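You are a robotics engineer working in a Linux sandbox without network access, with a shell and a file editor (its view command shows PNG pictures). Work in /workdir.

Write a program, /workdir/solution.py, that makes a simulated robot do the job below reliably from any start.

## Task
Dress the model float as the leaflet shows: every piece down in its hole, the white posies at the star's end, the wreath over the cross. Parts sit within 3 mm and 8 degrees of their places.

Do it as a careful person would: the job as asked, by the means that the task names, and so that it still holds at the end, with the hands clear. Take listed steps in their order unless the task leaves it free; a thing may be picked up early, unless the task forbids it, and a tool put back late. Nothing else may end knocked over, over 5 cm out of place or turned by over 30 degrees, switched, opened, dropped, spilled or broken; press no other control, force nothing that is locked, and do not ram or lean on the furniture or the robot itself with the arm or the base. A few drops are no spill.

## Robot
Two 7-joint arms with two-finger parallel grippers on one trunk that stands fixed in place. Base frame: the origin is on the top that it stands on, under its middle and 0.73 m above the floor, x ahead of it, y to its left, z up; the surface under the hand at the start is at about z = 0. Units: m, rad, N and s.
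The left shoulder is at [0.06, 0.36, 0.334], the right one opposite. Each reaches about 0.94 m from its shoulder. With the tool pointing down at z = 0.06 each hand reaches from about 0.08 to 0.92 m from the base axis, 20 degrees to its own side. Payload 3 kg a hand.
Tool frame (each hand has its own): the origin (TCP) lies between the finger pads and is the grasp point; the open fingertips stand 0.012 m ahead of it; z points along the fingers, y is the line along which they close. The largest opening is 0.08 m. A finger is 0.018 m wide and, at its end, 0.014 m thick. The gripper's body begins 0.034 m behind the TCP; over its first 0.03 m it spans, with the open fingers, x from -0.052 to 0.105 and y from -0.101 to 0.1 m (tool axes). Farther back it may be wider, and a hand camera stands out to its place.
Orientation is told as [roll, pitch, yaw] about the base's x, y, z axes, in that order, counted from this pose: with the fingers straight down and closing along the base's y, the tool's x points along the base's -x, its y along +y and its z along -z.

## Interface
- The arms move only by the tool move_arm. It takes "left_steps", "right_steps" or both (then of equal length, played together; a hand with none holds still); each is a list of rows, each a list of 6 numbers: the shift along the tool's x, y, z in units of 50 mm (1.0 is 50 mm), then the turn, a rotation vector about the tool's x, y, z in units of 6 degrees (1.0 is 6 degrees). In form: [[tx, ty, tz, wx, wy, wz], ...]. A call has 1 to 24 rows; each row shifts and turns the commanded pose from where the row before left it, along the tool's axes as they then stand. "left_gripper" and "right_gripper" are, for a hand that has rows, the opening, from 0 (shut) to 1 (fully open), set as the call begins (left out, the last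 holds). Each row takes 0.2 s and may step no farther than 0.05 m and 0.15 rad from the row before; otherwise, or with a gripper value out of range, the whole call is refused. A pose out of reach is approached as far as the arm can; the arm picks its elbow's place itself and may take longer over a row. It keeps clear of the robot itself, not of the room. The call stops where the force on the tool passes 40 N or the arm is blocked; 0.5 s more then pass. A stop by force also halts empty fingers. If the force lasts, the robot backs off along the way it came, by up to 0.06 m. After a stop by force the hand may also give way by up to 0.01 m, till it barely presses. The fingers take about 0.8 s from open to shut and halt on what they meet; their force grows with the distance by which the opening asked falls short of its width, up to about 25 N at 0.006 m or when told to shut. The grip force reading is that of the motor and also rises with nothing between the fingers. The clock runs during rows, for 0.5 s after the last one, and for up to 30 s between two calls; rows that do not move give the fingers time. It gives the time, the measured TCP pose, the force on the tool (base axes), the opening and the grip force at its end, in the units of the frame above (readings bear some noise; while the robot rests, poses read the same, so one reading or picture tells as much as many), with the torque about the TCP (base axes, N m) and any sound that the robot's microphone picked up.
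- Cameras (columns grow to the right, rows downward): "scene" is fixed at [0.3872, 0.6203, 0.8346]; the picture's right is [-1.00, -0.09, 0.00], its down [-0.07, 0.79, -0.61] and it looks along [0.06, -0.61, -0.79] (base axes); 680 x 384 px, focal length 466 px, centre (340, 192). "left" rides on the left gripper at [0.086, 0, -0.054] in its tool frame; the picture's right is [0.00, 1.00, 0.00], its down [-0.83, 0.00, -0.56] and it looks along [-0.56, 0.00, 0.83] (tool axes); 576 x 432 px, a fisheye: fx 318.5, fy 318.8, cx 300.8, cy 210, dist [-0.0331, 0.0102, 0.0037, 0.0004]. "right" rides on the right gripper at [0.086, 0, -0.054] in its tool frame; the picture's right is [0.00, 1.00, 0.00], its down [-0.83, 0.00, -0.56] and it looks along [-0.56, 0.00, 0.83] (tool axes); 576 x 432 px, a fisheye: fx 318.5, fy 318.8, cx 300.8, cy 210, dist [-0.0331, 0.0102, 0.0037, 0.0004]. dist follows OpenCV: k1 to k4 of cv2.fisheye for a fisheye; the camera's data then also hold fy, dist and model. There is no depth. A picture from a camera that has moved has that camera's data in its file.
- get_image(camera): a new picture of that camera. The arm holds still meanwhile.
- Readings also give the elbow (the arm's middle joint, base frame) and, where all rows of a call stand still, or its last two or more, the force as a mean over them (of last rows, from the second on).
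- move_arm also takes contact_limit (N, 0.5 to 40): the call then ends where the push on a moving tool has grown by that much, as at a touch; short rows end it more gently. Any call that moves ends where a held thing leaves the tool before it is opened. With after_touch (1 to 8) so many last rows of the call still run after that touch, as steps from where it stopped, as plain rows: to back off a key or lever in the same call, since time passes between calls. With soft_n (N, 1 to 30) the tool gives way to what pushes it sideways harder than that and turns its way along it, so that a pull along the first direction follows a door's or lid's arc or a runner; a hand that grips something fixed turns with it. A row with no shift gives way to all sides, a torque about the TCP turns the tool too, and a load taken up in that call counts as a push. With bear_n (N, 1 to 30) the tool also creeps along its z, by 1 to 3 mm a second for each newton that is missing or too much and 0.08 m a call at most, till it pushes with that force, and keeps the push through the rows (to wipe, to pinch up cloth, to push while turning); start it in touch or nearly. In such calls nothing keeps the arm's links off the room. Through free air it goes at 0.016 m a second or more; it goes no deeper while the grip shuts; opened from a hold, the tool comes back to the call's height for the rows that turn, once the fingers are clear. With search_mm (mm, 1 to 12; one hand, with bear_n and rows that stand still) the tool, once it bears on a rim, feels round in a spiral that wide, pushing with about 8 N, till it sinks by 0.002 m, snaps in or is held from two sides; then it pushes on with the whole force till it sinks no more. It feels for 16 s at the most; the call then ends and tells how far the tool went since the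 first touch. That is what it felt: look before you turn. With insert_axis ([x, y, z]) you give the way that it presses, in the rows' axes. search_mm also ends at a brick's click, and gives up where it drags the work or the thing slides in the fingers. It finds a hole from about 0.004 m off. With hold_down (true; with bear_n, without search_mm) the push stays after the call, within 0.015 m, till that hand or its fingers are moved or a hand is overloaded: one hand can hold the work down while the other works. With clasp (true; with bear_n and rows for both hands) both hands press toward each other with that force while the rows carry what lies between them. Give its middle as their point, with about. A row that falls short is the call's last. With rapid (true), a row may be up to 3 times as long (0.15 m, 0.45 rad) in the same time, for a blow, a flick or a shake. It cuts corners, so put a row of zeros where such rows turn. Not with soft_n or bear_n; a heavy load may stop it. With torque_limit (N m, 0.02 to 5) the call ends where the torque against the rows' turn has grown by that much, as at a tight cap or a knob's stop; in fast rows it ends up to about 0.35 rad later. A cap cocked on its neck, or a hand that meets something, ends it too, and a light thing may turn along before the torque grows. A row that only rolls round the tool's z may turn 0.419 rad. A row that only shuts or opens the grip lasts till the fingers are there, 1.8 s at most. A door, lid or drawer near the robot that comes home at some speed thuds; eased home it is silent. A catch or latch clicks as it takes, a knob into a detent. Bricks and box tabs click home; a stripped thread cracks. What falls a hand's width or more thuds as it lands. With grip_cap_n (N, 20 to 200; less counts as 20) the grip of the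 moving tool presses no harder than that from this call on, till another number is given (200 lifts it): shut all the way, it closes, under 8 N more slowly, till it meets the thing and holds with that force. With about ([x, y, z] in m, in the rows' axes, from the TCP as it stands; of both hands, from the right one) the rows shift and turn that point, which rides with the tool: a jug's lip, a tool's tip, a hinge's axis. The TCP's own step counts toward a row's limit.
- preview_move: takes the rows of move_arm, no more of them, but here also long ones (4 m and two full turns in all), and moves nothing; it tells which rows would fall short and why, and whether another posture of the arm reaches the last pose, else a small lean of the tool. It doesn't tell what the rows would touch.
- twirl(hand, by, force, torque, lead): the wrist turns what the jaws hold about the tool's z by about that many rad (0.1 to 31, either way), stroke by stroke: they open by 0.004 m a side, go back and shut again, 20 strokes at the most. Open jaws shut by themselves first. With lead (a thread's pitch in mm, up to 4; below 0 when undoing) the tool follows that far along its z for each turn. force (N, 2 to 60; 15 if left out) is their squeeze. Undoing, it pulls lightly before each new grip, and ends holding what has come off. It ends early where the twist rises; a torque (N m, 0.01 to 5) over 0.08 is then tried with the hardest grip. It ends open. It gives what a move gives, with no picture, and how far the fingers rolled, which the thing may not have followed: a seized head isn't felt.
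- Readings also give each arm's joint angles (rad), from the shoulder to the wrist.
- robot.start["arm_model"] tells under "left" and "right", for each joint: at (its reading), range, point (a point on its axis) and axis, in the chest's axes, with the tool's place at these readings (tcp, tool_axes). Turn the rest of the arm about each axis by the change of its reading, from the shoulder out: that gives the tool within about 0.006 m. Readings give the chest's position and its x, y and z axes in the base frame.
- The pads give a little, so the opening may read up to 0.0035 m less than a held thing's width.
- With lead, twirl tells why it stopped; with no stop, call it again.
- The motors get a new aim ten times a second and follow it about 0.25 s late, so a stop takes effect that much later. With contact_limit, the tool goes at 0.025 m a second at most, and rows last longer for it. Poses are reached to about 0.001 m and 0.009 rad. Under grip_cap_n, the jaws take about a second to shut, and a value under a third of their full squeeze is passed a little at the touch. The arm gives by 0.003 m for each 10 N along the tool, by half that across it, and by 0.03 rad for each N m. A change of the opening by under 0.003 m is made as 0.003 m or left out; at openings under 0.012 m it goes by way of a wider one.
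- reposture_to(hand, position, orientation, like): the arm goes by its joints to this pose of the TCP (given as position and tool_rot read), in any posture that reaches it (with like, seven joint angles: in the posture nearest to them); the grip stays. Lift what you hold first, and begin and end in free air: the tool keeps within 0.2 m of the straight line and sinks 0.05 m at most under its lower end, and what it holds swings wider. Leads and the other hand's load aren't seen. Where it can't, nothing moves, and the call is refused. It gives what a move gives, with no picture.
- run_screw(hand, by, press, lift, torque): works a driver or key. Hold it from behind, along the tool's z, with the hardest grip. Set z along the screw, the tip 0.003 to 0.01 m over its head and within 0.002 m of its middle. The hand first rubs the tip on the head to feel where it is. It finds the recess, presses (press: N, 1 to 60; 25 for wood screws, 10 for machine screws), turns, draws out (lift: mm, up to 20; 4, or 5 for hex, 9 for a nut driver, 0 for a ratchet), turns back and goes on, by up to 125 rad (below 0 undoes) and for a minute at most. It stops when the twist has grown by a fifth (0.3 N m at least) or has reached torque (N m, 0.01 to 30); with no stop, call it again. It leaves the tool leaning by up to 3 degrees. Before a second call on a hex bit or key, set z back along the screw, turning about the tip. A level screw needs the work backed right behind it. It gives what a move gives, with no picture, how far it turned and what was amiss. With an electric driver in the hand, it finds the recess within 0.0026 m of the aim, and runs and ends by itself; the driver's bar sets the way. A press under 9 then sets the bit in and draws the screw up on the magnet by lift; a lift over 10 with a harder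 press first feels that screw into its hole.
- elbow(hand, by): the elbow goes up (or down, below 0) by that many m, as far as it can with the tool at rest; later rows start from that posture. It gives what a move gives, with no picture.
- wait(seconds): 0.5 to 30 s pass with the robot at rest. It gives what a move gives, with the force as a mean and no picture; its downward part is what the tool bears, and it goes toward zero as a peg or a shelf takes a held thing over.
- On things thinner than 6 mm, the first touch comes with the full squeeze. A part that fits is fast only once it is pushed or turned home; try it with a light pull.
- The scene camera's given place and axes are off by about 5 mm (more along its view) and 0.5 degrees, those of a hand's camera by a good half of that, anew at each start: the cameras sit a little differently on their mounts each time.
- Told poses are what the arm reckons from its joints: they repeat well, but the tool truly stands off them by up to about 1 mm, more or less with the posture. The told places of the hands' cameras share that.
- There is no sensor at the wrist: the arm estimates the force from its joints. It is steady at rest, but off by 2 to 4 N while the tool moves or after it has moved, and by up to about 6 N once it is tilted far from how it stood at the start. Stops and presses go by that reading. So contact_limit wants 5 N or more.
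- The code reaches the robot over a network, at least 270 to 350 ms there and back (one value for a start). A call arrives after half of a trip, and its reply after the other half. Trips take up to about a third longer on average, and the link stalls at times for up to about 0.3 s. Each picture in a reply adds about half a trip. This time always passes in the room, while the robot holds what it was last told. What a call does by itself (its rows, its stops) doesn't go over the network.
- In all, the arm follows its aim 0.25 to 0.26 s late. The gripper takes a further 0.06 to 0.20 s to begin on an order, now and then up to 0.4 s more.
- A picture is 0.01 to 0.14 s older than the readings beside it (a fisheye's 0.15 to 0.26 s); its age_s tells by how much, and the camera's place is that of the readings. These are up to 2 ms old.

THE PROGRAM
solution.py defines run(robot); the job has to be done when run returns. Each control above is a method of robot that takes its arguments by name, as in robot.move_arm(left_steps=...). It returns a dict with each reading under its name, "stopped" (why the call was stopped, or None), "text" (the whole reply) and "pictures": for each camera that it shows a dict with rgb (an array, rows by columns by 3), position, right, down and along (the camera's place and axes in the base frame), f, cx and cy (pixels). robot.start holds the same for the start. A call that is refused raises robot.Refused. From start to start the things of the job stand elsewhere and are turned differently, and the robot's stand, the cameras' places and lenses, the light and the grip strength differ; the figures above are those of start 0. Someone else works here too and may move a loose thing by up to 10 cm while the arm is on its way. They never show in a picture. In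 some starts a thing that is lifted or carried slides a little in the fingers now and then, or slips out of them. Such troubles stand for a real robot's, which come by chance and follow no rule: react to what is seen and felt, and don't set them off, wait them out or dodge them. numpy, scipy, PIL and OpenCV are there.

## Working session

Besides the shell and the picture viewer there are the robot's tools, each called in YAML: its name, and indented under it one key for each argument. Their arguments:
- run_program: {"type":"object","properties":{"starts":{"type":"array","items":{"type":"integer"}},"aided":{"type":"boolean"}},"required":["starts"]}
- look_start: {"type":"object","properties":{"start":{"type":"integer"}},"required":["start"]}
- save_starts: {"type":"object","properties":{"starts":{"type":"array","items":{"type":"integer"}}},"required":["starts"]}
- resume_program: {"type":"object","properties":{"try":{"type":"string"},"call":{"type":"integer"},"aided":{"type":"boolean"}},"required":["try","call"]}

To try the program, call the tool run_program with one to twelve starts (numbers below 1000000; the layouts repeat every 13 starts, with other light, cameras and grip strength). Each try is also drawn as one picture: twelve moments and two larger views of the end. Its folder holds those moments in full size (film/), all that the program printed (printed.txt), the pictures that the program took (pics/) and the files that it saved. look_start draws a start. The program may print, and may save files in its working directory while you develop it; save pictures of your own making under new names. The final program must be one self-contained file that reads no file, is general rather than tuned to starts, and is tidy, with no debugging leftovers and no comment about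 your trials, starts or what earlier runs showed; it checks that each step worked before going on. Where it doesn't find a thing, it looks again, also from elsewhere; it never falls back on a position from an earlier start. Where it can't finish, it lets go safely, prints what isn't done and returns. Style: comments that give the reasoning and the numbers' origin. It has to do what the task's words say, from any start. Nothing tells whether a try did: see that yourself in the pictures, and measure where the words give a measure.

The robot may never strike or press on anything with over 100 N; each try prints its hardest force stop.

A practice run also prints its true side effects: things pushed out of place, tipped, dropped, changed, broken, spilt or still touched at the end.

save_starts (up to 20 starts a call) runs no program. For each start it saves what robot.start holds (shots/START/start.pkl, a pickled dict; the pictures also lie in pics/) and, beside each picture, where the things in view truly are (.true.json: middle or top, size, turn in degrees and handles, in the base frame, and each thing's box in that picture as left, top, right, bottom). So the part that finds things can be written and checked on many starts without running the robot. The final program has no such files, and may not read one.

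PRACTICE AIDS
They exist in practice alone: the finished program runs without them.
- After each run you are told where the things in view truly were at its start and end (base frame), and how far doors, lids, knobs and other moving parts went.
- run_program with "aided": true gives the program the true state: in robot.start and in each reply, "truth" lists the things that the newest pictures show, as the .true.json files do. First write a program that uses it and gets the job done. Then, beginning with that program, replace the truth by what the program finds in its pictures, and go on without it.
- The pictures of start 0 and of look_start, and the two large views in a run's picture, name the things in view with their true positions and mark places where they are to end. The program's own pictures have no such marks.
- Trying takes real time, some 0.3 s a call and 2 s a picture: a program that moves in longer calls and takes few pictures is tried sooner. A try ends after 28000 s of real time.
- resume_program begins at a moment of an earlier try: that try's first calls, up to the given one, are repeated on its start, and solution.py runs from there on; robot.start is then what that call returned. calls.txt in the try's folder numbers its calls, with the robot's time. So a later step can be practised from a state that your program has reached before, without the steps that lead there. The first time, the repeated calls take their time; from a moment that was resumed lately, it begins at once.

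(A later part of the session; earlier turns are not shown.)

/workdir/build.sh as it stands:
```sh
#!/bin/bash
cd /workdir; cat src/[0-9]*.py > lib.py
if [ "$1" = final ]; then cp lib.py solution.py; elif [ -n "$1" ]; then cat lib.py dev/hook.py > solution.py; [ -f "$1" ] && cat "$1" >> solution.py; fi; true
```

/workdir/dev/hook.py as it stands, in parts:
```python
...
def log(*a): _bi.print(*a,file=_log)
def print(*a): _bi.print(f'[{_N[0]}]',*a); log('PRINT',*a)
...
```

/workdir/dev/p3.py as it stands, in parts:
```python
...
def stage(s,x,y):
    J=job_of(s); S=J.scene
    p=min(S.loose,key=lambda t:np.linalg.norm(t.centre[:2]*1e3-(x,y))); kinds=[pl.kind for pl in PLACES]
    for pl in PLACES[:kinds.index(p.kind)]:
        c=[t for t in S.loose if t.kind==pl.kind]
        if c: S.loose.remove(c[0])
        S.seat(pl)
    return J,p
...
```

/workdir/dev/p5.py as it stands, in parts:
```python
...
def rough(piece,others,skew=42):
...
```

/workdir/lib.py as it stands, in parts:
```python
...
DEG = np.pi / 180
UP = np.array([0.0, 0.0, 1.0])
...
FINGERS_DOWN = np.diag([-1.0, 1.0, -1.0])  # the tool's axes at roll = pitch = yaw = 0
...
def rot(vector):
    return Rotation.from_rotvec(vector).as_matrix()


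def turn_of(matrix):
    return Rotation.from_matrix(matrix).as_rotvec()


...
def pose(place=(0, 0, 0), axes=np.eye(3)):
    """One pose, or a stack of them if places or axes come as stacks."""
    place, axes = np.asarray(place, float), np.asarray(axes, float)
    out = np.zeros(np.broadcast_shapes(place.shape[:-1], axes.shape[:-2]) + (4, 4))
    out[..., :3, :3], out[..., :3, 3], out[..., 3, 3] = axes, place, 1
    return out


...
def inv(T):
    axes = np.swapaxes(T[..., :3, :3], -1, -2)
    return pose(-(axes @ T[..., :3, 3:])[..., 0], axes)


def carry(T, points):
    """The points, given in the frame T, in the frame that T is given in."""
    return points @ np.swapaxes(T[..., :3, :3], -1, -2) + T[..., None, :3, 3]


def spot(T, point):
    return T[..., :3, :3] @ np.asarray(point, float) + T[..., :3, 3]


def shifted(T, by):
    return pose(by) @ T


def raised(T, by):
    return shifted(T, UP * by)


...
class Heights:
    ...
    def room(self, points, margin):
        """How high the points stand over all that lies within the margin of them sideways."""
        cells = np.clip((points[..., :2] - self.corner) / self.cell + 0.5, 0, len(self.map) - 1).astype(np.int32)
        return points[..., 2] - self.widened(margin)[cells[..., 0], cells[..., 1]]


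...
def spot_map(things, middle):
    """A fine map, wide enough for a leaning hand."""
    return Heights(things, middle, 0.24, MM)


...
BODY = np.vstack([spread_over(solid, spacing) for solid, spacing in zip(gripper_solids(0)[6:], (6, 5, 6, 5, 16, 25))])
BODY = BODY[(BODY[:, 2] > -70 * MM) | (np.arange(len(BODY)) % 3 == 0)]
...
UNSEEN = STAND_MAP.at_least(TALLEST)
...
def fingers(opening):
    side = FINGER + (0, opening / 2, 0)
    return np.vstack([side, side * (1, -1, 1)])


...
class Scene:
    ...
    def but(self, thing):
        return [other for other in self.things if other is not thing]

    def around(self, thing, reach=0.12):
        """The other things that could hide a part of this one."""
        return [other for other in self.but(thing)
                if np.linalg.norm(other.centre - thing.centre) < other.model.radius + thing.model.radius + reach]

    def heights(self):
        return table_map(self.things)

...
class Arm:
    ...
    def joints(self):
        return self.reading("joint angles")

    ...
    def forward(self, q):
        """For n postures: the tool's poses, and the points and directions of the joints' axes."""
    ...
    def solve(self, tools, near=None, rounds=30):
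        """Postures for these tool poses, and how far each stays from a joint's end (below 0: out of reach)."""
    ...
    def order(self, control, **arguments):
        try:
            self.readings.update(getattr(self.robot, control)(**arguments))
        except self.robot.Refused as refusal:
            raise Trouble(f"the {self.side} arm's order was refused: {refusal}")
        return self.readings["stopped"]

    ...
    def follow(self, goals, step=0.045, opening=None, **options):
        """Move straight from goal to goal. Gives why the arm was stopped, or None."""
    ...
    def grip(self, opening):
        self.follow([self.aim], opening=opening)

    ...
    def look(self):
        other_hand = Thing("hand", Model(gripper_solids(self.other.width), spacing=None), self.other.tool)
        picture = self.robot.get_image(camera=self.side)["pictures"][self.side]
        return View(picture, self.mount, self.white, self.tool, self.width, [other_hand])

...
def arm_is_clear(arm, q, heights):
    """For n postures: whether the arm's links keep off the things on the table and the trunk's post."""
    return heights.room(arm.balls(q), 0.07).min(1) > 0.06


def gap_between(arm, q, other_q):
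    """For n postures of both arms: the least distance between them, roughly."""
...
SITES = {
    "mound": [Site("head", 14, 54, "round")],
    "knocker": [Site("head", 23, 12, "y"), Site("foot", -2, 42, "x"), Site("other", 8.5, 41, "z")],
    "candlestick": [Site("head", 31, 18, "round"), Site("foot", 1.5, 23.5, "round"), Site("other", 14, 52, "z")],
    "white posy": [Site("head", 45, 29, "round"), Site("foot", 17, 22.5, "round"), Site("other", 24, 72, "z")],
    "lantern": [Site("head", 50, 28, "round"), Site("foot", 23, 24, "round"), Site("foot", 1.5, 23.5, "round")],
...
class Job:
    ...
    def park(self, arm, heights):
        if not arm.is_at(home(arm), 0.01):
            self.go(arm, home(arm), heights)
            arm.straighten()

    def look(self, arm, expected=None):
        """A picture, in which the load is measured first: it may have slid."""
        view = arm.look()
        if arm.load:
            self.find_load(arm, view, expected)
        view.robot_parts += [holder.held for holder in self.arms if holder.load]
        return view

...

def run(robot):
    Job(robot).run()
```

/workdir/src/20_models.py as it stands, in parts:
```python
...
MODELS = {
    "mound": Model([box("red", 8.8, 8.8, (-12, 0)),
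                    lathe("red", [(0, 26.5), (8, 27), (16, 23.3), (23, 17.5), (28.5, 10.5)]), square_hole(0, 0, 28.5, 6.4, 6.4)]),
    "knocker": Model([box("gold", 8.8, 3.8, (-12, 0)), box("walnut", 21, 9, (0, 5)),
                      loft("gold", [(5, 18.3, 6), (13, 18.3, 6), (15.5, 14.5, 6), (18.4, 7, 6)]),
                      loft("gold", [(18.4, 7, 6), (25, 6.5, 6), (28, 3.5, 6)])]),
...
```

```bash
cd /workdir && cat > dev/p6.py <<'EOF'
from dev.p5 import *
for c in [(5,547,-66),(8,555,-54),(6,575,-24),(6,300,71),(1,685,-254)]:
    J,p=stage(*c); S=J.scene; F=S.float.T
    print(c,'piece in float frame',(spot(inv(F)@p.T,p.model.centre)*1e3).round(),'axis',(inv(F)@p.T)[:3,2].round(2),'boards',[(spot(inv(F),b.T[:3,3])*1e3).round() for b in S.boards],[round(yaw(inv(F)@b.T)) for b in S.boards])
    print('   near',[(t.kind,(spot(inv(F),t.centre)*1e3).round()) for t in S.around(p,.06) if t.kind in MODELS])
    H=spot_map(S.but(p),p.centre); site=SITES[p.kind][1]; op=site.opening+.006
    tools=pose(spot(p.T,UP*site.height),O); 
    sk=np.arccos(np.abs(O[:,:,1]@p.T[:3,0])) if p.kind=='knocker' else np.arcsin(np.abs(O[:,:,1]@p.T[:3,2]))
    tools=tools[sk<45*DEG]
    low=carry(tools,fingers(op))[...,2].min(1); tools=shifted(tools,np.outer(np.maximum(.0016-low,0),UP)); 
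    P=np.vstack([BODY,fingers(op)]); R=H.room(carry(tools,P),.002); 
    for k in np.argsort(-(R<0.001).mean(1))[::-1][:6]:
        bad=R[k]<.001; Q=P[bad]*1e3
        print('     z',(inv(F)@tools[k])[:3,2].round(2),'x',(inv(F)@tools[k])[:3,0].round(2),'raise %.1f'%((tools[k,2,3]-spot(p.T,UP*site.height)[2])*1e3),'nbad',bad.sum(),Q.min(0).round() if len(Q) else '',Q.max(0).round() if len(Q) else '')
EOF
export OMP_NUM_THREADS=1 OPENBLAS_NUM_THREADS=1; python -m dev.p6
```

```text
(5, 547, -66) piece in float frame [-128. -105.    9.] axis [ 0.98 -0.15 -0.13] boards [array([252., -23.,  -0.]), array([-253.,  -67.,   -0.])] [6, -176]
   near [('taper', array([-193.,  -29.,   36.])), ('taper', array([-188.,  -96.,   36.]))]
     z [ 0.38  0.52 -0.77] x [0.88 0.07 0.48] raise 23.2 nbad 0  
     z [ 0.23  0.44 -0.87] x [0.94 0.13 0.32] raise 21.0 nbad 0  
     z [ 0.23  0.44 -0.87] x [0.9  0.25 0.37] raise 19.6 nbad 0  
     z [ 0.4   0.3  -0.87] x [-0.92  0.11 -0.39] raise 18.9 nbad 1 [112. -15. -46.] [112. -15. -46.]
     z [ 0.19  0.62 -0.77] x [0.95 0.1  0.31] raise 27.1 nbad 1 [-19. 101. -34.] [-19. 101. -34.]
     z [ 0.23  0.44 -0.87] x [0.96 0.01 0.27] raise 22.1 nbad 2 [-19.  87. -34.] [-19.  92. -34.]
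(8, 555, -54) piece in float frame [124.  72.   9.] axis [-0.99 -0.   -0.13] boards [array([252.,  24.,   0.]), array([-255.,  -25.,    0.])] [5, 6]
   near [('taper', array([187.,  52.,  36.]))]
     z [-0.4  -0.31 -0.87] x [-0.92  0.1   0.39] raise 18.9 nbad 0  
     z [-0.4  -0.31 -0.87] x [ 0.92 -0.1  -0.39] raise 18.9 nbad 1 [112. -15. -46.] [112. -15. -46.]
     z [-0.4  -0.31 -0.87] x [-0.91  0.22  0.34] raise 20.4 nbad 1 [-10.  50. -11.] [-10.  50. -11.]
     z [-0.4  -0.31 -0.87] x [ 0.91 -0.22 -0.34] raise 20.4 nbad 1 [ 10. -50. -11.] [ 10. -50. -11.]
     z [-0.4  -0.31 -0.87] x [-0.91 -0.03  0.42] raise 17.0 nbad 2 [103.   8. -46.] [103.  13. -46.]
     z [-0.37 -0.53 -0.77] x [-0.88 -0.08  0.48] raise 23.2 nbad 2 [ 19.  69. -34.] [ 19.  75. -34.]
(6, 575, -24) piece in float frame [-137.  -66.    9.] axis [ 0.93 -0.35 -0.13] boards [array([249.,   8.,  -0.]), array([-263.,   34.,    0.])] [-1, 177]
   near [('taper', array([-202.,   -3.,   36.]))]
     z [ 0.57  0.3  -0.77] x [ 0.82 -0.27  0.5 ] raise 22.0 nbad 0  
     z [ 0.57  0.3  -0.77] x [ 0.82 -0.15  0.55] raise 19.6 nbad 0  
     z [ 0.57  0.3  -0.77] x [ 0.81 -0.38  0.45] raise 24.1 nbad 0  
     z [ 0.64  0.1  -0.77] x [ 0.77 -0.22  0.61] raise 15.3 nbad 0  
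     z [ 0.64  0.1  -0.77] x [ 0.74 -0.34  0.57] raise 18.2 nbad 0  
     z [ 0.29  0.41 -0.87] x [-0.96  0.11 -0.27] raise 22.1 nbad 0  
(6, 300, 71) piece in float frame [132.  46.  27.] axis [-0.74  0.03  0.67] boards [array([249.,   8.,  -0.]), array([-263.,   34.,    0.])] [-1, 177]
   near [('lantern', array([249.,  43.,  53.])), ('taper', array([186., -25.,  36.])), ('taper', array([187.,  43.,  36.]))]
     z [-0.5  -0.03 -0.87] x [-0.85  0.19  0.49] raise 0.0 nbad 16 [-33.  -7. -63.] [-20.   8. -48.]
     z [-0.33  0.37 -0.87] x [-0.91  0.1   0.4 ] raise 2.5 nbad 17 [ -33. -101.  -75.] [112.  19. -34.]
     z [-0.46  0.19 -0.87] x [-0.89 -0.12  0.45] raise 0.4 nbad 19 [-33. -73. -63.] [-22.   8. -45.]
     z [-0.46  0.19 -0.87] x [-0.86  0.13  0.49] raise 0.0 nbad 20 [-33. -56. -69.] [-20.  19. -48.]
     z [-0.5  -0.03 -0.87] x [-0.83  0.32  0.47] raise 0.0 nbad 21 [-33.  -2. -63.] [-10.  40.  -8.]
     z [-0.33  0.07 -0.94] x [-0.92  0.17  0.34] raise 0.0 nbad 23 [-42. -15. -52.] [112. 101. -34.]
(1, 685, -254) piece in float frame [-375.  -26.   12.] axis [-0.37  0.93  0.08] boards [array([246.,  -9.,  -0.]), array([-265.,  -15.,    0.])] [-179, -179]
   near [('lantern', array([-327.,   18.,   54.])), ('lantern', array([-265.,   19.,   54.])), ('pink posy', array([-404.,   54.,   12.]))]
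     z [ 0.02  0.64 -0.77] x [-0.62  0.61  0.49] raise 16.4 nbad 0  
     z [ 0.23  0.6  -0.77] x [-0.45  0.76  0.46] raise 17.2 nbad 0  
     z [ 0.47 -0.16 -0.87] x [-0.14 -0.98  0.1 ] raise 16.5 nbad 0  
     z [ 0.47 -0.16 -0.87] x [-0.26 -0.97  0.04] raise 16.2 nbad 0  
     z [ 0.47 -0.16 -0.87] x [ 0.03  0.99 -0.17] raise 16.5 nbad 0  
     z [ 0.47 -0.16 -0.87] x [0.47 0.88 0.09] raise 16.5 nbad 0  
```

```bash
cd /workdir && cat > dev/p7.py <<'EOF'
from dev.p5 import *
out=[]
for c in [(2,111,219),(3,211,325),(8,54,167),(22,131,263),(2,151,276),(11,145,264),(12,57,184)]:
    J,p=stage(*c); S=J.scene; G=rough(p,S.but(p)); wide=S.heights()
    tools=np.array([g[1] for g in G]); sp=[a.solve(tools)[1] for a in J.arms]
    for a,s in zip(J.arms,sp):
        ks=list(np.argsort(-s)[:1])+list(np.random.default_rng(0).choice(len(s),3))
        for k in ks:
            q=a.solve(tools[k][None])[0]
            out.append((str(c),a.side,tools[k][:3].round(5).tolist(),q[0].round(3).tolist(),'spare %.2f clear %d gap %.3f'%(s[k],arm_is_clear(a,q,wide)[0],gap_between(a,q,a.other.joints[None])[0])))
open('dev/x1.py','w').write('CANDS='+repr(out)+'''
def run(robot):
    J=Job(robot); _J[0]=J
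    for a in J.arms: J.park(a,UNSEEN)
    def prev(arm,goals):
        rows=[];at=arm.tool
        for g in goals:
            ch=inv(at)@g; at=g; rows.append(np.r_[ch[:3,3]/.05,turn_of(ch[:3,:3])/(6*DEG)].tolist())
        try: r=robot.preview_move(**{arm.side+'_steps':rows})
        except robot.Refused as e: return 'REFUSED '+str(e)
        return r
    first=True
    for name,side,T,q,note in CANDS:
        arm=J.arms[side=='right']; T=np.vstack([T,(0,0,0,1)]); T=pose(T[:3,3],rot(turn_of(T[:3,:3])))
        top=raised(T,.3); qs=np.linspace(arm.joints,arm.solve(top[None],near=np.array(q))[0][0],6)[1:-1]
        r=prev(arm,[*arm.forward(qs)[0],top,raised(T,.2),raised(T,.1),raised(T,.05),T])
        if first: log({k:v for k,v in r.items() if k!='pictures'}); first=False
        log(name,side,'z',T[:3,2].round(2),'x',T[:3,0].round(2),note,'\\n     ',r if isinstance(r,str) else r['text'])
''')
print(len(out))
EOF
export OMP_NUM_THREADS=1 OPENBLAS_NUM_THREADS=1; python -m dev.p7; ./build.sh dev/x1.py
```

```text
56
```

run_program:
  starts: [12]
  aided: true

```text
start 12: the program ran to its end; ended at 28 s after 58 calls; force stops 0; side effects: none; picture: runs/012_start12/film.png
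truly, at the start (base frame, m): model float middle [0.455, 0.01, 0.054], turned -41.0 degrees; white posy middle [0.66, -0.297, 0.013], turned 84.0 degrees; pink posy middle [0.651, -0.383, 0.013], turned 110.0 degrees; brass knocker middle [0.743, -0.083, 0.009], turned 6.0 degrees; gilt candlestick middle [0.669, -0.211, 0.034], turned 133.0 degrees; gilt candlestick middle [0.732, -0.248, 0.026], turned 132.0 degrees; little taper middle [0.585, -0.12, 0.037], turned 133.0 degrees; little lantern middle [0.619, -0.257, 0.054], turned 133.0 degrees; little lantern middle [0.577, -0.212, 0.054], turned 133.0 degrees; little taper middle [0.535, -0.166, 0.037], turned 133.0 degrees; wooden cross middle [0.527, -0.258, 0.076], turned 133.0 degrees; yellow wreath middle [0.356, 0.205, 0.027], turned 135.0 degrees; pink posy middle [0.313, 0.249, 0.044], turned 135.0 degrees; white posy middle [0.351, 0.313, 0.013], turned -79.0 degrees; little taper middle [0.308, 0.157, 0.037], turned 135.0 degrees; gilt candlestick middle [0.057, 0.185, 0.011], turned -149.0 degrees
truly, at the end (base frame, m): model float middle [0.455, 0.01, 0.054], turned -41.0 degrees; white posy middle [0.66, -0.297, 0.013], turned 84.0 degrees; pink posy middle [0.651, -0.383, 0.013], turned 110.0 degrees; brass knocker middle [0.743, -0.083, 0.009], turned 6.0 degrees; gilt candlestick middle [0.669, -0.211, 0.034], turned 133.0 degrees; gilt candlestick middle [0.732, -0.248, 0.026], turned 132.0 degrees; little taper middle [0.585, -0.12, 0.037], turned 133.0 degrees; little lantern middle [0.619, -0.257, 0.054], turned 133.0 degrees; little lantern middle [0.577, -0.212, 0.054], turned 133.0 degrees; little taper middle [0.535, -0.166, 0.037], turned 133.0 degrees; wooden cross middle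 [0.527, -0.258, 0.076], turned 133.0 degrees; yellow wreath middle [0.356, 0.205, 0.027], turned 135.0 degrees; pink posy middle [0.313, 0.249, 0.044], turned 135.0 degrees; white posy middle [0.351, 0.313, 0.013], turned -79.0 degrees; little taper middle [0.308, 0.157, 0.037], turned 135.0 degrees; gilt candlestick middle [0.057, 0.185, 0.011], turned -149.0 degrees
```

```bash
cd /workdir && cut -c1-420 runs/012_start12/log.txt | head -60
```

```text
    [1] t3 l move n9 [399.3 520.  379.9] q [-0.1 -0.6 -0.3  2.5 -0.2  1.2 -0.3] F [ 0. -0.  0.] w80.0   
    [2] t6 r move n11 [ 399.7 -519.9  379.8] q [-0.1 -0.6 -0.3  2.5 -0.2  1.2 -0.3] F [ 0. -0.  0.] w80.0   
{'stopped': None, 'text': "left hand would fall short: row 6, 7, 8, 9 (row 6: the arm would meet the robot's body; short by 0.096 m and 0.0 rad; no clear posture reaches the last pose from here; it does with the tool turned by [0.192, 0.489, 0.0] rad about the base axes)", 'left hand would fall short': "row 6, 7, 8, 9 (row 6: the arm would meet the robot's body; short by 0.096 m and 0.0 rad; no clear posture reaches 
(2, 111, 219) left z [-0.17  0.05 -0.98] x [-0.91  0.38  0.17] spare -1.00 clear 1 gap 0.297 
      left hand would fall short: row 6, 7, 8, 9 (row 6: the arm would meet the robot's body; short by 0.096 m and 0.0 rad; no clear posture reaches the last pose from here; it does with the tool turned by [0.192, 0.489, 0.0] rad about the base axes)
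(2, 111, 219) left z [-0.49  0.11 -0.87] x [-0.74  0.47  0.48] spare -1.00 clear 1 gap 0.417 
      left hand would fall short: row 6, 7, 8, 9 (row 6: the arm would meet the robot's body; short by 0.035 m and 0.0 rad; no clear posture reaches the last pose from here; it does with the tool turned by [0.122, 0.227, -0.035] rad about the base axes)
(2, 111, 219) left z [-0.33  0.11 -0.94] x [-0.81  0.48  0.33] spare -1.00 clear 1 gap 0.362 
      left hand would fall short: row 6, 7, 8, 9 (row 6: the arm would meet the robot's body; short by 0.074 m and 0.0 rad; no clear posture reaches the last pose from here; it does with the tool turned by [0.244, 0.07, -0.07] rad about the base axes)
(2, 111, 219) left z [-0.17  0.05 -0.98] x [-0.85  0.5   0.17] spare -1.00 clear 1 gap 0.269 
      left hand would fall short: row 6, 7, 8, 9 (row 6: the arm would meet the robot's body; short by 0.1 m and 0.0 rad; no clear posture reaches the last pose from here; it does with the tool turned by [0.244, 0.07, -0.035] rad about the base axes)
(2, 111, 219) right z [-0.2  -0.28 -0.94] x [ 0.92 -0.39 -0.08] spare 0.97 clear 1 gap 0.135 
      right hand would fall short: row 5, 6, 7, 8, 9 (row 5: the arm would meet the other arm; short by 0.017 m and 0.052 rad; no clear posture reaches the last pose from here; it does with the tool turned by [0.244, -0.105, -0.017] rad about the base axes)
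(2, 111, 219) right z [-0.49  0.11 -0.87] x [-0.74  0.47  0.48] spare 0.67 clear 1 gap 0.188 
      right hand would fall short: row 5, 6, 7, 8, 9 (row 5: the arm would meet the other arm; short by 0.02 m and 0.017 rad; no clear posture reaches the last pose from here; it does with the tool turned by [0.122, 0.227, -0.035] rad about the base axes)
(2, 111, 219) right z [-0.33  0.11 -0.94] x [-0.81  0.48  0.33] spare 0.44 clear 1 gap 0.198 
      right hand would fall short: row 5, 6, 7, 8, 9 (row 5: the arm would meet the other arm; short by 0.061 m and 0.052 rad; no clear posture reaches the last pose from here; it does with the tool turned by [0.244, 0.07, -0.07] rad about the base axes)
(2, 111, 219) right z [-0.17  0.05 -0.98] x [-0.85  0.5   0.17] spare 0.19 clear 1 gap 0.190 
      right hand would fall short: row 5, 6, 7, 8, 9 (row 5: the arm would meet the other arm; short by 0.084 m and 0.07 rad; no clear posture reaches the last pose from here; it does with the tool turned by [0.244, 0.07, -0.035] rad about the base axes)
(3, 211, 325) left z [-0.21  0.61 -0.77] x [-0.31  0.7   0.64] spare 0.05 clear 1 gap 0.409 
      every row is in reach
(3, 211, 325) left z [ 0.    0.17 -0.98] x [-0.61  0.78  0.14] spare -1.00 clear 1 gap 0.358 
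      left hand would fall short: row 6, 7, 8, 9 (row 6: joint 4 at its end (1 is at the shoulder); short by 0.096 m and 0.0 rad; no clear posture reaches the last pose from here; it does with the tool turned by [-0.314, 0.401, 0.07] rad about the base axes)
(3, 211, 325) left z [-0.1  -0.14 -0.98] x [ 0.5  -0.86  0.07] spare -1.00 clear 1 gap 0.332 
      left hand would fall short: row 6, 7, 8, 9 (row 6: the arm would meet the robot's body; short by 0.1 m and 0.0 rad; no clear posture reaches the last pose from here; it does with the tool turned by [0.07, 0.244, -0.035] rad about the base axes)
(3, 211, 325) left z [ 0.    0.34 -0.94] x [ 0.38 -0.87 -0.32] spare -1.00 clear 1 gap 0.423 
      left hand would fall short: row 6, 7, 8, 9 (row 6: the arm would meet the robot's body; short by 0.068 m and 0.0 rad; no clear posture reaches the last pose from here; it does with the tool turned by [-0.105, 0.227, 0.087] rad about the base axes)
(3, 211, 325) right z [ 0.    0.17 -0.98] x [ 0.61 -0.78 -0.14] spare 0.89 clear 1 gap 0.146 
      right hand would fall short: row 5, 6, 7, 8, 9 (row 5: the arm would meet the other arm; short by 0.006 m and 0.017 rad; another posture of the arm reaches the last pose)
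(3, 211, 325) right z [ 0.    0.17 -0.98] x [-0.61  0.78  0.14] spare -0.21 clear 1 gap 0.146 
      right hand would fall short: row 5, 6, 7, 8, 9 (row 5: the arm would meet the other arm; short by 0.006 m and 0.0 rad; no clear posture reaches the last pose from here; it does with the tool turned by [-0.314, 0.401, 0.07] rad about the base axes)
(3, 211, 325) right z [-0.1  -0.14 -0.98] x [ 0.5  -0.86  0.07] spare 0.78 clear 1 gap 0.091 
      right hand would fall short: row 5, 6, 7, 8, 9 (row 5: the arm would meet the other arm; short by 0.034 m and 0.07 rad; no clear posture reaches the last pose from here; it does with the tool turned by [0.07, 0.244, -0.035] rad about the base axes)
(3, 211, 325) right z [ 0.    0.34 -0.94] x [ 0.38 -0.87 -0.32] spare 0.71 clear 1 gap 0.156 
      right hand would fall short: row 5, 6, 7, 8, 9 (row 5: the arm would meet the other arm; short by 0.022 m and 0.035 rad; no clear posture reaches the last pose from here; it does with the tool turned by [-0.105, 0.227, 0.087] rad about the base axes)
(8, 54, 167) left z [ 0.7   0.32 -0.64] x [0.32 0.66 0.68] spare 0.19 clear 1 gap 0.281 
      every row is in reach
(8, 54, 167) left z [ 0.49  0.11 -0.87] x [-0.67 -0.58 -0.45] spare -1.00 clear 1 gap 0.302 
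      left hand would fall short: row 7, 8, 9 (row 7: joint 1, 4 at its end (1 is at the shoulder); short by 0.086 m and 0.0 rad; another posture of the arm reaches the last pose)
(8, 54, 167) left z [-0.33 -0.11 -0.94] x [-0.94 -0.11  0.34] spare -1.00 clear 1 gap 0.294 
      left hand would fall short: row 6, 7, 8, 9 (row 6: the arm would meet the robot's body; short by 0.099 m and 0.0 rad; no clear posture reaches the last pose from here; it does with the tool turned by [0.297, 0.401, -0.14] rad about the base axes)
(8, 54, 167) left z [-0.1  -0.14 -0.98] x [-0.71  0.71 -0.03] spare -1.00 clear 1 gap 0.406 
      left hand would fall short: row 6, 7, 8, 9 (row 6: the arm would meet the robot's body; short by 0.097 m and 0.0 rad; no clear posture reaches the last pose from here; it does with the tool turned by [0.175, 0.175, -0.052] rad about the base axes)
(8, 54, 167) right z [ 0.39 -0.31 -0.87] x [-0.07 -0.95  0.31] spare 1.08 clear 0 gap 0.205 
      right hand would fall short: row 5, 6, 7, 8, 9 (row 5: the arm would meet the other arm; short by 0.073 m and 0.122 rad; another posture of the arm reaches the last pose)
(8, 54, 167) right z [ 0.49  0.11 -0.87] x [-0.67 -0.58 -0.45] spare 0.17 clear 0 gap 0.198 
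      right hand would fall short: row 5, 6, 7, 8, 9 (row 5: the arm would meet the other arm; short by 0.124 m and 0.14 rad; another posture of the arm reaches the last pose)
(8, 54, 167) right z [-0.33 -0.11 -0.94] x [-0.94 -0.11  0.34] spare 0.88 clear 1 gap 0.199 
      right hand would fall short: row 5, 6, 7, 8, 9 (row 5: the arm would meet the other arm; short by 0.083 m and 0.07 rad; no clear posture reaches the last pose from here; it does with the tool turned by [0.297, 0.401, -0.14] rad about the base axes)
(8, 54, 167) right z [-0.1  -0.14 -0.98] x [-0.71  0.71 -0.03] spare -0.26 clear 0 gap 0.227 
      right hand would fall short: row 5, 6, 7, 8, 9 (row 5: the arm would meet the other arm; short by 0.097 m and 0.087 rad; no clear posture reaches the last pose from here; it does with the tool turned by [0.175, 0.175, -0.052] rad about the base axes)
(22, 131, 263) left z [-0.2   0.28 -0.94] x [ 0.76 -0.56 -0.33] spare -1.00 clear 1 gap 0.300 
      left hand would fall short: row 6, 7, 8, 9 (row 6: the arm would meet the robot's body; short by 0.085 m and 0.0 rad; no clear posture reaches the last pose from here)
(22, 131, 263) left z [ 0.    0.17 -0.98] x [ 0.13 -0.98 -0.17] spare -1.00 clear 1 gap 0.339 
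      left hand would fall short: row 6, 7, 8, 9 (row 6: the arm would meet the robot's body; short by 0.092 m and 0.0 rad; no clear posture reaches the last pose from here; it does with the tool turned by [0.314, 0.401, 0.07] rad about the base axes)
(22, 131, 263) left z [ 0.    0.34 -0.94] x [ 0.38 -0.87 -0.32] spare -1.00 clear 1 gap 0.232 
      left hand would fall short: row 6, 7, 8, 9 (row 6: the arm would meet the robot's body; short by 0.067 m and 0.0 rad; no clear posture reaches the last pose from here; it does with the tool turned by [0.105, 0.227, 0.087] rad about the base axes)
(22, 131, 263) left z [ 0.17  0.05 -0.98] x [ 0.26 -0.97 -0.01] spare -1.00 clear 1 gap 0.280 
      left hand would fall short: row 5, 6, 7, 8, 9 (row 5: joint 2, 4 at its end (1 is at the shoulder); short by 0.014 m and 0.14 rad; no clear posture reaches the last pose from here)
(22, 131, 263) right z [ 0.17  0.05 -0.98] x [ 0.13 -0.99 -0.03] spare 1.01 clear 1 gap 0.190 
```

```bash
cd /workdir && tail -n +61 runs/012_start12/log.txt | sed 's/hand would fall short//; s/(1 is at the shoulder)//; s/; it does with.*//; s/no clear posture reaches the last pose from here/NO/; s/another posture of the arm reaches the last pose/OTHER/' | paste - - | cut -c1-230 | grep -v 'spare -1.00.*NO'
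```

```text
      right : row 5, 6, 7, 8, 9 (row 5: the arm would meet the other arm; short by 0.086 m and 0.14 rad; NO)	(22, 131, 263) right z [ 0.    0.17 -0.98] x [ 0.13 -0.98 -0.17] spare 0.82 clear 1 gap 0.195 
      right : row 5, 6, 7, 8, 9 (row 5: the arm would meet the other arm; short by 0.074 m and 0.122 rad; NO	(22, 131, 263) right z [ 0.    0.34 -0.94] x [ 0.38 -0.87 -0.32] spare 0.55 clear 1 gap 0.198 
      right : row 5, 6, 7, 8, 9 (row 5: the arm would meet the other arm; short by 0.042 m and 0.07 rad; NO	(22, 131, 263) right z [ 0.17  0.05 -0.98] x [ 0.26 -0.97 -0.01] spare 1.01 clear 1 gap 0.192 
      right : row 5, 6, 7, 8, 9 (row 5: the arm would meet the other arm; short by 0.076 m and 0.122 rad; NO)	(2, 151, 276) left z [-0.2   0.28 -0.94] x [ 0.76 -0.56 -0.33] spare -1.00 clear 1 gap 0.322 
      left : row 6, 7, 8, 9 (row 6: the arm would meet the robot's body; short by 0.083 m and 0.0 rad; NO	(2, 151, 276) left z [ 0.17  0.05 -0.98] x [ 0.5  -0.87  0.04] spare -1.00 clear 1 gap 0.312 
      left : row 5, 6, 7, 8, 9 (row 5: joint 2, 4 at its end ; short by 0.018 m and 0.157 rad; NO	(2, 151, 276) left z [-0.1  -0.14 -0.98] x [ 0.87 -0.5  -0.02] spare -1.00 clear 1 gap 0.289 
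      left : row 5, 6, 7, 8, 9 (row 5: joint 2, 4, 7 at its end ; short by 0.005 m and 0.035 rad; NO	(2, 151, 276) left z [-0.1  -0.14 -0.98] x [ 0.71 -0.71  0.03] spare -1.00 clear 1 gap 0.251 
      left : row 5, 6, 7, 8, 9 (row 5: joint 2, 4 at its end ; short by 0.02 m and 0.157 rad; NO	(2, 151, 276) right z [ 0.17  0.05 -0.98] x [ 0.6  -0.79  0.06] spare 0.99 clear 1 gap 0.185 
      right : row 5, 6, 7, 8, 9 (row 5: the arm would meet the other arm; short by 0.029 m and 0.052 rad; NO	(2, 151, 276) right z [ 0.17  0.05 -0.98] x [ 0.5  -0.87  0.04] spare 0.99 clear 1 gap 0.185 
      right : row 5, 6, 7, 8, 9 (row 5: the arm would meet the other arm; short by 0.047 m and 0.087 rad; NO	(2, 151, 276) right z [-0.1  -0.14 -0.98] x [ 0.87 -0.5  -0.02] spare 0.92 clear 1 gap 0.140 
      right : row 5, 6, 7, 8, 9 (row 5: the arm would meet the other arm; short by 0.02 m and 0.052 rad; NO	(2, 151, 276) right z [-0.1  -0.14 -0.98] x [ 0.71 -0.71  0.03] spare 0.92 clear 1 gap 0.140 
      right : row 5, 6, 7, 8, 9 (row 5: the arm would meet the other arm; short by 0.014 m and 0.035 rad; NO	(11, 145, 264) left z [-0.2   0.28 -0.94] x [ 0.67 -0.66 -0.34] spare -1.00 clear 1 gap 0.298 
      left : row 6, 7, 8, 9 (row 6: the arm would meet the robot's body; short by 0.078 m and 0.0 rad; NO	(11, 145, 264) left z [-0. -0. -1.] x [ 0.5  -0.87  0.  ] spare -1.00 clear 1 gap 0.288 
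      left : row 5, 6, 7, 8, 9 (row 5: joint 2, 4 at its end ; short by 0.014 m and 0.122 rad; NO	(11, 145, 264) left z [ 0.17  0.05 -0.98] x [ 0.6  -0.79  0.06] spare -1.00 clear 1 gap 0.313 
      left : row 5, 6, 7, 8, 9 (row 5: joint 2, 4 at its end ; short by 0.015 m and 0.122 rad; NO	(11, 145, 264) left z [-0.1  -0.14 -0.98] x [ 0.71 -0.71  0.03] spare -1.00 clear 1 gap 0.247 
      left : row 5, 6, 7, 8, 9 (row 5: joint 2, 4 at its end ; short by 0.021 m and 0.157 rad; NO	(11, 145, 264) right z [ 0.17  0.05 -0.98] x [ 0.5  -0.87  0.04] spare 1.01 clear 1 gap 0.184 
      right : row 5, 6, 7, 8, 9 (row 5: the arm would meet the other arm; short by 0.039 m and 0.07 rad; NO	(11, 145, 264) right z [-0. -0. -1.] x [ 0.5  -0.87  0.  ] spare 0.98 clear 1 gap 0.162 
      right : row 5, 6, 7, 8, 9 (row 5: the arm would meet the other arm; short by 0.036 m and 0.07 rad; NO	(11, 145, 264) right z [ 0.17  0.05 -0.98] x [ 0.6  -0.79  0.06] spare 1.01 clear 1 gap 0.185 
      right : row 5, 6, 7, 8, 9 (row 5: the arm would meet the other arm; short by 0.029 m and 0.052 rad; NO	(11, 145, 264) right z [-0.1  -0.14 -0.98] x [ 0.71 -0.71  0.03] spare 0.94 clear 1 gap 0.143 
      right : row 5, 6, 7, 8, 9 (row 5: the arm would meet the other arm; short by 0.018 m and 0.035 rad; NO	(12, 57, 184) left z [-0.17  0.05 -0.98] x [-0.91  0.38  0.17] spare 0.06 clear 1 gap 0.353 
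      left : row 6, 7, 8, 9 (row 6: joint 2, 4 at its end ; short by 0.045 m and 0.0 rad; NO	(12, 57, 184) left z [-0.17  0.05 -0.98] x [ 0.98 -0.13 -0.17] spare -1.00 clear 1 gap 0.357 
      left : row 6, 7, 8, 9 (row 6: the arm would meet the robot's body; short by 0.082 m and 0.0 rad; NO	(12, 57, 184) left z [-0.1  -0.14 -0.98] x [ 0.87 -0.5  -0.02] spare -1.00 clear 1 gap 0.314 
      left : row 6, 7, 8, 9 (row 6: joint 2, 4 at its end ; short by 0.099 m and 0.0 rad; NO	(12, 57, 184) left z [-0.1  -0.14 -0.98] x [-0.12 -0.98  0.15] spare -1.00 clear 1 gap 0.366 
      left : row 5, 6, 7, 8, 9 (row 5: joint 2, 4 at its end ; short by 0.041 m and 0.314 rad; NO	(12, 57, 184) right z [ 0.2  -0.28 -0.94] x [ 0.35 -0.88  0.33] spare 1.04 clear 0 gap 0.212 
      right : row 5, 6, 7, 8, 9 (row 5: the arm would meet the other arm; short by 0.101 m and 0.175 rad; NO	(12, 57, 184) right z [-0.17  0.05 -0.98] x [ 0.98 -0.13 -0.17] spare 0.81 clear 0 gap 0.203 
      right : row 5, 6, 7, 8, 9 (row 5: the arm would meet the other arm; short by 0.057 m and 0.157 rad; NO	(12, 57, 184) right z [-0.1  -0.14 -0.98] x [ 0.87 -0.5  -0.02] spare 0.90 clear 0 gap 0.221 
      right : row 5, 6, 7, 8, 9 (row 5: the arm would meet the other arm; short by 0.042 m and 0.105 rad; NO	(12, 57, 184) right z [-0.1  -0.14 -0.98] x [-0.12 -0.98  0.15] spare 1.00 clear 0 gap 0.224 
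      right : row 5, 6, 7, 8, 9 (row 5: the arm would meet the other arm; short by 0.111 m and 0.157 rad; NO	
```

```bash
cd /workdir && python - <<'EOF'
s=open('dev/x1.py').read()
s=s[:s.index('def run')]+'''
import re
def run(robot):
    J=Job(robot); _J[0]=J; L,R=J.arms
    def rep(arm,q):
        T=arm.forward(np.array(q)[None])[0][0]
        arm.order("reposture_to", hand=arm.side, position=T[:3, 3].tolist(), like=list(q), orientation=Rotation.from_matrix(T[:3, :3] @ FINGERS_DOWN).as_euler("xyz").tolist()); arm.aim=arm.tool
    def prev(arm,goals):
        rows=[];at=arm.tool
        for g in goals:
            ch=inv(at)@g; at=g; rows.append(np.r_[ch[:3,3]/.05,turn_of(ch[:3,:3])/(6*DEG)].tolist())
        try: r=robot.preview_move(**{arm.side+'_steps':rows})['text']
        except robot.Refused as e: return 'REFUSED '+str(e)
        return re.sub('; it does with.*','',r).replace('hand would fall short','').replace('(1 is at the shoulder)','').replace('no clear posture reaches the last pose from here','NO').replace('another posture of the arm reaches the last pose','OTHER')
    def tuck(b): rep(L,[-b,0,b-.44,1.9,0,1.25,-.785])
    last=None
    for name,side,T,q,note in CANDS:
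        if side=='left': continue
        T=np.vstack([T,(0,0,0,1)]); T=pose(T[:3,3],rot(turn_of(T[:3,:3]))); arm=R
        if name!=last: tuck(np.arctan2(T[1,3]-.36,T[0,3]-.06)); last=name
        top=raised(T,.3); qs=np.linspace(arm.joints,arm.solve(top[None],near=np.array(q))[0][0],6)[1:-1]
        log(name,'z',T[:3,2].round(2),'x',T[:3,0].round(2),note,prev(arm,[*arm.forward(qs)[0],top,raised(T,.2),raised(T,.1),raised(T,.05),T]))
    tuck(-45*DEG)
    d=np.array([.7071,-.7071,0])
    R.follow([pose((.35,0,.38),FINGERS_DOWN)])
    for z in (.012,.06,.15,.3):
        for yw in (-135,-45,45):
            # tool x toward/away/sideways
            A=rot(UP*yw*DEG)@FINGERS_DOWN
            g=[pose(np.array([.06,.36,z])+d*r,A) for r in (.3,.24,.22,.2,.19,.18,.17,.16,.15,.14,.13,.12,.11,.1,.09,.08)]
            log('column z',z,'x',A[:,0].round(2),prev(R,g))
    for z in (.012,.06,.15,.3):
        for yw in (0,-90):
            A=rot(UP*yw*DEG)@FINGERS_DOWN
            g=[pose((r,0,z),A) for r in (.3,.24,.22,.2,.19,.18,.17,.16,.15,.14,.13,.12,.11,.1,.09,.08)]
            log('mast z',z,'x',A[:,0].round(2),prev(R,g))
    L.look(); R.look()
'''
open('dev/x1.py','w').write(s)
EOF
./build.sh dev/x1.py
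```

```text
(no output)
```

run_program:
  starts: [12]
  aided: true

```text
start 12: the program ran to its end; ended at 36 s after 59 calls; force stops 0; side effects: none; picture: runs/013_start12/film.png
truly, at the start (base frame, m): model float middle [0.455, 0.01, 0.054], turned -41.0 degrees; white posy middle [0.66, -0.297, 0.013], turned 84.0 degrees; pink posy middle [0.651, -0.383, 0.013], turned 110.0 degrees; brass knocker middle [0.743, -0.083, 0.009], turned 6.0 degrees; gilt candlestick middle [0.669, -0.211, 0.034], turned 133.0 degrees; gilt candlestick middle [0.732, -0.248, 0.026], turned 132.0 degrees; little taper middle [0.585, -0.12, 0.037], turned 133.0 degrees; little lantern middle [0.619, -0.257, 0.054], turned 133.0 degrees; little lantern middle [0.577, -0.212, 0.054], turned 133.0 degrees; little taper middle [0.535, -0.166, 0.037], turned 133.0 degrees; wooden cross middle [0.527, -0.258, 0.076], turned 133.0 degrees; yellow wreath middle [0.356, 0.205, 0.027], turned 135.0 degrees; pink posy middle [0.313, 0.249, 0.044], turned 135.0 degrees; white posy middle [0.351, 0.313, 0.013], turned -79.0 degrees; little taper middle [0.308, 0.157, 0.037], turned 135.0 degrees; gilt candlestick middle [0.057, 0.185, 0.011], turned -149.0 degrees
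truly, at the end (base frame, m): model float middle [0.455, 0.01, 0.054], turned -41.0 degrees; white posy middle [0.66, -0.297, 0.013], turned 84.0 degrees; pink posy middle [0.651, -0.383, 0.013], turned 110.0 degrees; brass knocker middle [0.743, -0.083, 0.009], turned 6.0 degrees; gilt candlestick middle [0.669, -0.211, 0.034], turned 133.0 degrees; gilt candlestick middle [0.732, -0.248, 0.026], turned 132.0 degrees; little taper middle [0.585, -0.12, 0.037], turned 133.0 degrees; little lantern middle [0.619, -0.257, 0.054], turned 133.0 degrees; little lantern middle [0.577, -0.212, 0.054], turned 133.0 degrees; little taper middle [0.535, -0.166, 0.037], turned 133.0 degrees; wooden cross middle [0.527, -0.258, 0.076], turned 133.0 degrees; yellow wreath middle [0.356, 0.205, 0.027], turned 135.0 degrees; pink posy middle [0.313, 0.249, 0.044], turned 135.0 degrees; white posy middle [0.351, 0.313, 0.013], turned -79.0 degrees; little taper middle [0.308, 0.157, 0.037], turned 135.0 degrees; gilt candlestick middle [0.057, 0.185, 0.011], turned -149.0 degrees
```

```bash
cd /workdir && sed -E 's/row ([0-9]+)(, [0-9]+)* \(/(/; s/the arm would meet//; s/spare.*gap [0-9.]+//' runs/013_start12/log.txt | cut -c1-200
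```

```text
    [1] t3 l repo n0 [565.6 598.2 396.8] q [ 0.8  0.  -1.3  1.9  0.   1.3 -0.8] F [ 0. -0. -0.] w80.0   
(2, 111, 219) z [-0.2  -0.28 -0.94] x [ 0.92 -0.39 -0.08]  right : (row 5:  the other arm; short by 0.013 m and 0.052 rad; NO
(2, 111, 219) z [-0.49  0.11 -0.87] x [-0.74  0.47  0.48]  right : (row 9:  the robot's body; short by 0.044 m and 0.0 rad; NO
(2, 111, 219) z [-0.33  0.11 -0.94] x [-0.81  0.48  0.33]  right : (row 6:  the other arm; short by 0.097 m and 0.0 rad; NO
(2, 111, 219) z [-0.17  0.05 -0.98] x [-0.85  0.5   0.17]  right : (row 5:  the other arm; short by 0.019 m and 0.017 rad; NO
    [2] t7 l repo n0 [565.7 597.9 396.7] q [ 0.8  0.  -1.3  1.9  0.   1.3 -0.8] F [ 0. -0. -0.] w80.0   
(3, 211, 325) z [ 0.    0.17 -0.98] x [ 0.61 -0.78 -0.14]  every row is in reach
(3, 211, 325) z [ 0.    0.17 -0.98] x [-0.61  0.78  0.14]  right : (row 6:  the other arm; short by 0.096 m and 0.0 rad; NO
(3, 211, 325) z [-0.1  -0.14 -0.98] x [ 0.5  -0.86  0.07]  right : (row 8:  the robot's body; short by 0.036 m and 0.0 rad; NO
(3, 211, 325) z [ 0.    0.34 -0.94] x [ 0.38 -0.87 -0.32]  right : (row 7:  the robot's body; short by 0.007 m and 0.0 rad; NO
    [3] t10 l repo n0 [565.7 597.9 396.7] q [ 0.8  0.  -1.3  1.9  0.   1.3 -0.8] F [ 0. -0. -0.] w80.0   
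(8, 54, 167) z [ 0.39 -0.31 -0.87] x [-0.07 -0.95  0.31]  right : (row 5:  the other arm; short by 0.015 m and 0.035 rad; OTHER)
(8, 54, 167) z [ 0.49  0.11 -0.87] x [-0.67 -0.58 -0.45]  right : (row 5:  the robot's body; short by 0.07 m and 0.105 rad; OTHER)
(8, 54, 167) z [-0.33 -0.11 -0.94] x [-0.94 -0.11  0.34]  right : (row 5:  the other arm; short by 0.026 m and 0.017 rad; NO
(8, 54, 167) z [-0.1  -0.14 -0.98] x [-0.71  0.71 -0.03]  right : (row 5:  the other arm; short by 0.052 m and 0.07 rad; NO
    [4] t13 l repo n0 [565.7 597.9 396.7] q [ 0.8  0.  -1.3  1.9  0.   1.3 -0.8] F [ 0. -0. -0.] w80.0   
(22, 131, 263) z [ 0.17  0.05 -0.98] x [ 0.13 -0.99 -0.03]  right : (row 5:  the other arm; short by 0.016 m and 0.035 rad; NO)
(22, 131, 263) z [ 0.    0.17 -0.98] x [ 0.13 -0.98 -0.17]  right : (row 6:  the other arm; short by 0.1 m and 0.0 rad; NO
(22, 131, 263) z [ 0.    0.34 -0.94] x [ 0.38 -0.87 -0.32]  right : (row 8:  the robot's body; short by 0.029 m and 0.0 rad; NO
(22, 131, 263) z [ 0.17  0.05 -0.98] x [ 0.26 -0.97 -0.01]  right : (row 8:  the robot's body; short by 0.042 m and 0.0 rad; NO)
    [5] t16 l repo n0 [565.7 597.9 396.7] q [ 0.8  0.  -1.3  1.9  0.   1.3 -0.8] F [ 0. -0. -0.] w80.0   
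(2, 151, 276) z [ 0.17  0.05 -0.98] x [ 0.6  -0.79  0.06]  right : (row 8:  the robot's body; short by 0.045 m and 0.0 rad; NO
(2, 151, 276) z [ 0.17  0.05 -0.98] x [ 0.5  -0.87  0.04]  right : (row 8:  the robot's body; short by 0.044 m and 0.0 rad; NO
(2, 151, 276) z [-0.1  -0.14 -0.98] x [ 0.87 -0.5  -0.02]  right : (row 5:  the other arm; short by 0.03 m and 0.105 rad; NO
(2, 151, 276) z [-0.1  -0.14 -0.98] x [ 0.71 -0.71  0.03]  right : (row 5:  the other arm; short by 0.03 m and 0.105 rad; NO
    [6] t19 l repo n0 [565.7 597.9 396.7] q [ 0.8  0.  -1.3  1.9  0.   1.3 -0.8] F [ 0. -0. -0.] w80.0   
(11, 145, 264) z [ 0.17  0.05 -0.98] x [ 0.5  -0.87  0.04]  right : (row 8:  the robot's body; short by 0.042 m and 0.0 rad; NO
(11, 145, 264) z [-0. -0. -1.] x [ 0.5  -0.87  0.  ]  right : (row 8:  the robot's body; short by 0.044 m and 0.0 rad; NO
(11, 145, 264) z [ 0.17  0.05 -0.98] x [ 0.6  -0.79  0.06]  right : (row 8:  the robot's body; short by 0.045 m and 0.0 rad; NO
(11, 145, 264) z [-0.1  -0.14 -0.98] x [ 0.71 -0.71  0.03]  right : (row 5:  the other arm; short by 0.025 m and 0.087 rad; NO
    [7] t22 l repo n0 [565.7 597.9 396.7] q [ 0.8  0.  -1.3  1.9  0.   1.3 -0.8] F [ 0. -1. -0.] w80.0   
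(12, 57, 184) z [ 0.2  -0.28 -0.94] x [ 0.35 -0.88  0.33]  right : (row 5:  the other arm; short by 0.057 m and 0.157 rad; NO
(12, 57, 184) z [-0.17  0.05 -0.98] x [ 0.98 -0.13 -0.17]  right : (row 5:  the other arm; short by 0.012 m and 0.052 rad; NO
(12, 57, 184) z [-0.1  -0.14 -0.98] x [ 0.87 -0.5  -0.02]  right : (row 7:  the robot's body; short by 0.014 m and 0.0 rad; NO
(12, 57, 184) z [-0.1  -0.14 -0.98] x [-0.12 -0.98  0.15]  right : (row 5:  the other arm; short by 0.013 m and 0.035 rad; NO
    [8] t25 l repo n0 [565.7 597.9 396.7] q [ 0.8  0.  -1.3  1.9  0.   1.3 -0.8] F [ 0. -1. -0.] w80.0   
    [9] t27 r move n6 [349.6   0.7 380. ] q [ 0.4 -0.3  0.5  2.3  0.2  1.2  0.8] F [ 0. -1. -1.] w80.0   
column z 0.012 x [0.71 0.71 0.  ] right : (row 1:  the robot's body; short by 0.118 m and 0.698 rad; NO)
column z 0.012 x [-0.71  0.71  0.  ] right : (row 4:  the robot's body; short by 0.015 m and 0.0 rad; NO)
column z 0.012 x [-0.71 -0.71  0.  ] right : (row 4:  the robot's body; short by 0.01 m and 0.0 rad; NO)
column z 0.06 x [0.71 0.71 0.  ] right : (row 1:  the robot's body; short by 0.107 m and 0.698 rad; NO)
column z 0.06 x [-0.71  0.71  0.  ] right : (row 4:  the robot's body; short by 0.015 m and 0.0 rad; NO)
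column z 0.06 x [-0.71 -0.71  0.  ] right : (row 4:  the robot's body; short by 0.01 m and 0.0 rad; NO)
column z 0.15 x [0.71 0.71 0.  ] right : (row 1:  the robot's body; short by 0.085 m and 0.716 rad; NO)
column z 0.15 x [-0.71  0.71  0.  ] right : (row 8:  the other arm; short by 0.012 m and 0.0 rad; NO)
column z 0.15 x [-0.71 -0.71  0.  ] right : (row 8:  the other arm; short by 0.008 m and 0.0 rad; NO)
column z 0.3 x [0.71 0.71 0.  ] right : (row 1:  the robot's body; short by 0.056 m and 0.716 rad; NO)
column z 0.3 x [-0.71  0.71  0.  ] right : (row 7:  the other arm; short by 0.006 m and 0.0 rad; NO)
column z 0.3 x [-0.71 -0.71  0.  ] right : (row 8:  the other arm; short by 0.013 m and 0.0 rad; NO)
mast z 0.012 x [-1.  0.  0.] right : (row 10:  the robot's body; short by 0.004 m and 0.0 rad; NO
mast z 0.012 x [-0.  1.  0.] right : (row 10:  the robot's body; short by 0.01 m and 0.0 rad; NO)
mast z 0.06 x [-1.  0.  0.] right : (row 13:  the robot's body; short by 0.013 m and 0.0 rad; NO
mast z 0.06 x [-0.  1.  0.] right : (row 9:  the robot's body; short by 0.008 m and 0.0 rad; NO)
mast z 0.15 x [-1.  0.  0.] right : (row 15:  the robot's body; short by 0.013 m and 0.0 rad; NO
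mast z 0.15 x [-0.  1.  0.] right : (row 8:  the robot's body; short by 0.01 m and 0.0 rad; NO
mast z 0.3 x [-1.  0.  0.] every row is in reach
mast z 0.3 x [-0.  1.  0.] right : (row 9:  the robot's body; short by 0.009 m and 0.0 rad; OTHER)
    [10] look left v001
    [11] look right v002
```

```bash
cd /workdir && cat > dev/x2.py <<'EOF'
import re
def run(robot):
    J=Job(robot); _J[0]=J; L,R=J.arms
    def rep(arm,q):
        T=arm.forward(np.array(q)[None])[0][0]
        arm.order("reposture_to", hand=arm.side, position=T[:3, 3].tolist(), like=list(q), orientation=Rotation.from_matrix(T[:3, :3] @ FINGERS_DOWN).as_euler("xyz").tolist()); arm.aim=arm.tool
    def prev(arm,goals):
        rows=[];at=arm.tool
        for g in goals:
            ch=inv(at)@g; at=g; rows.append(np.r_[ch[:3,3]/.05,turn_of(ch[:3,:3])/(6*DEG)].tolist())
        try: r=robot.preview_move(**{arm.side+'_steps':rows})['text']
        except robot.Refused as e: return None,0,'REFUSED '+str(e)
        m=re.search(r'\(row (\d+): (.*?); short by ([0-9.]+) m',r)
        return (int(m[1])-1,float(m[3]),m[2][-12:]) if m else (None,0,r)
    def tuck(b): rep(L,[-b,0,b-.44,1.9,0,1.25,-.785])
    tuck(-45*DEG)
    R.follow([pose((.35,0.05,.38),FINGERS_DOWN)])
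    out=[]
    def probe(b,z,yw,pitch=0,roll=0):
        # yw 0: back box toward the column; pitch>0: leaning away from the column
        d=np.array([np.cos(b*DEG),np.sin(b*DEG),0]); t=np.cross(UP,d)
        A=rot(t*pitch*DEG)@rot(d*roll*DEG)@rot(UP*(b+180+yw)*DEG)@FINGERS_DOWN
        rs=np.r_[.27,np.linspace(.24,.07,19)]
        g=[pose(np.array([.06,.36,z])+d*r,A) for r in rs]
        top=pose((.35,.1,.3),A); qs=np.linspace(R.joints,R.solve(top[None])[0][0],4)[1:]
        k,s,why=prev(R,[*R.forward(qs)[0],*g])
        r=None if k is None or k<4 else rs[k-3]+s
        out.append((b,z,yw,pitch,roll,r,why)); log(b,z,yw,pitch,roll,r and round(r*1e3),why)
    for b in (-105,-90,-75,-60,-45,-30,-15,0,15):
        for yw in (0,-90,90): probe(b,.014,yw)
    for z in (.03,.05,.07,.09,.1,.11,.12,.14):
        probe(-45,z,0); probe(-45,z,90)
    for yw in range(-180,180,15): probe(-45,.014,yw)
    for yw in (0,180,90,-90,45,135):
        for p in (15,30,45,60,85): probe(-45,.014 if p<80 else .05,yw,p)
    for yw in (0,):
        for ro in (-40,-20,20,40): probe(-45,.014,yw,10,ro)
    R.grip(0)
    for p in (45,60,85): probe(-45,.014 if p<80 else .05,180,p)
    _pk.dump(out,open('probe.pkl','wb'))
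EOF
./build.sh dev/x2.py
```

```text
(no output)
```

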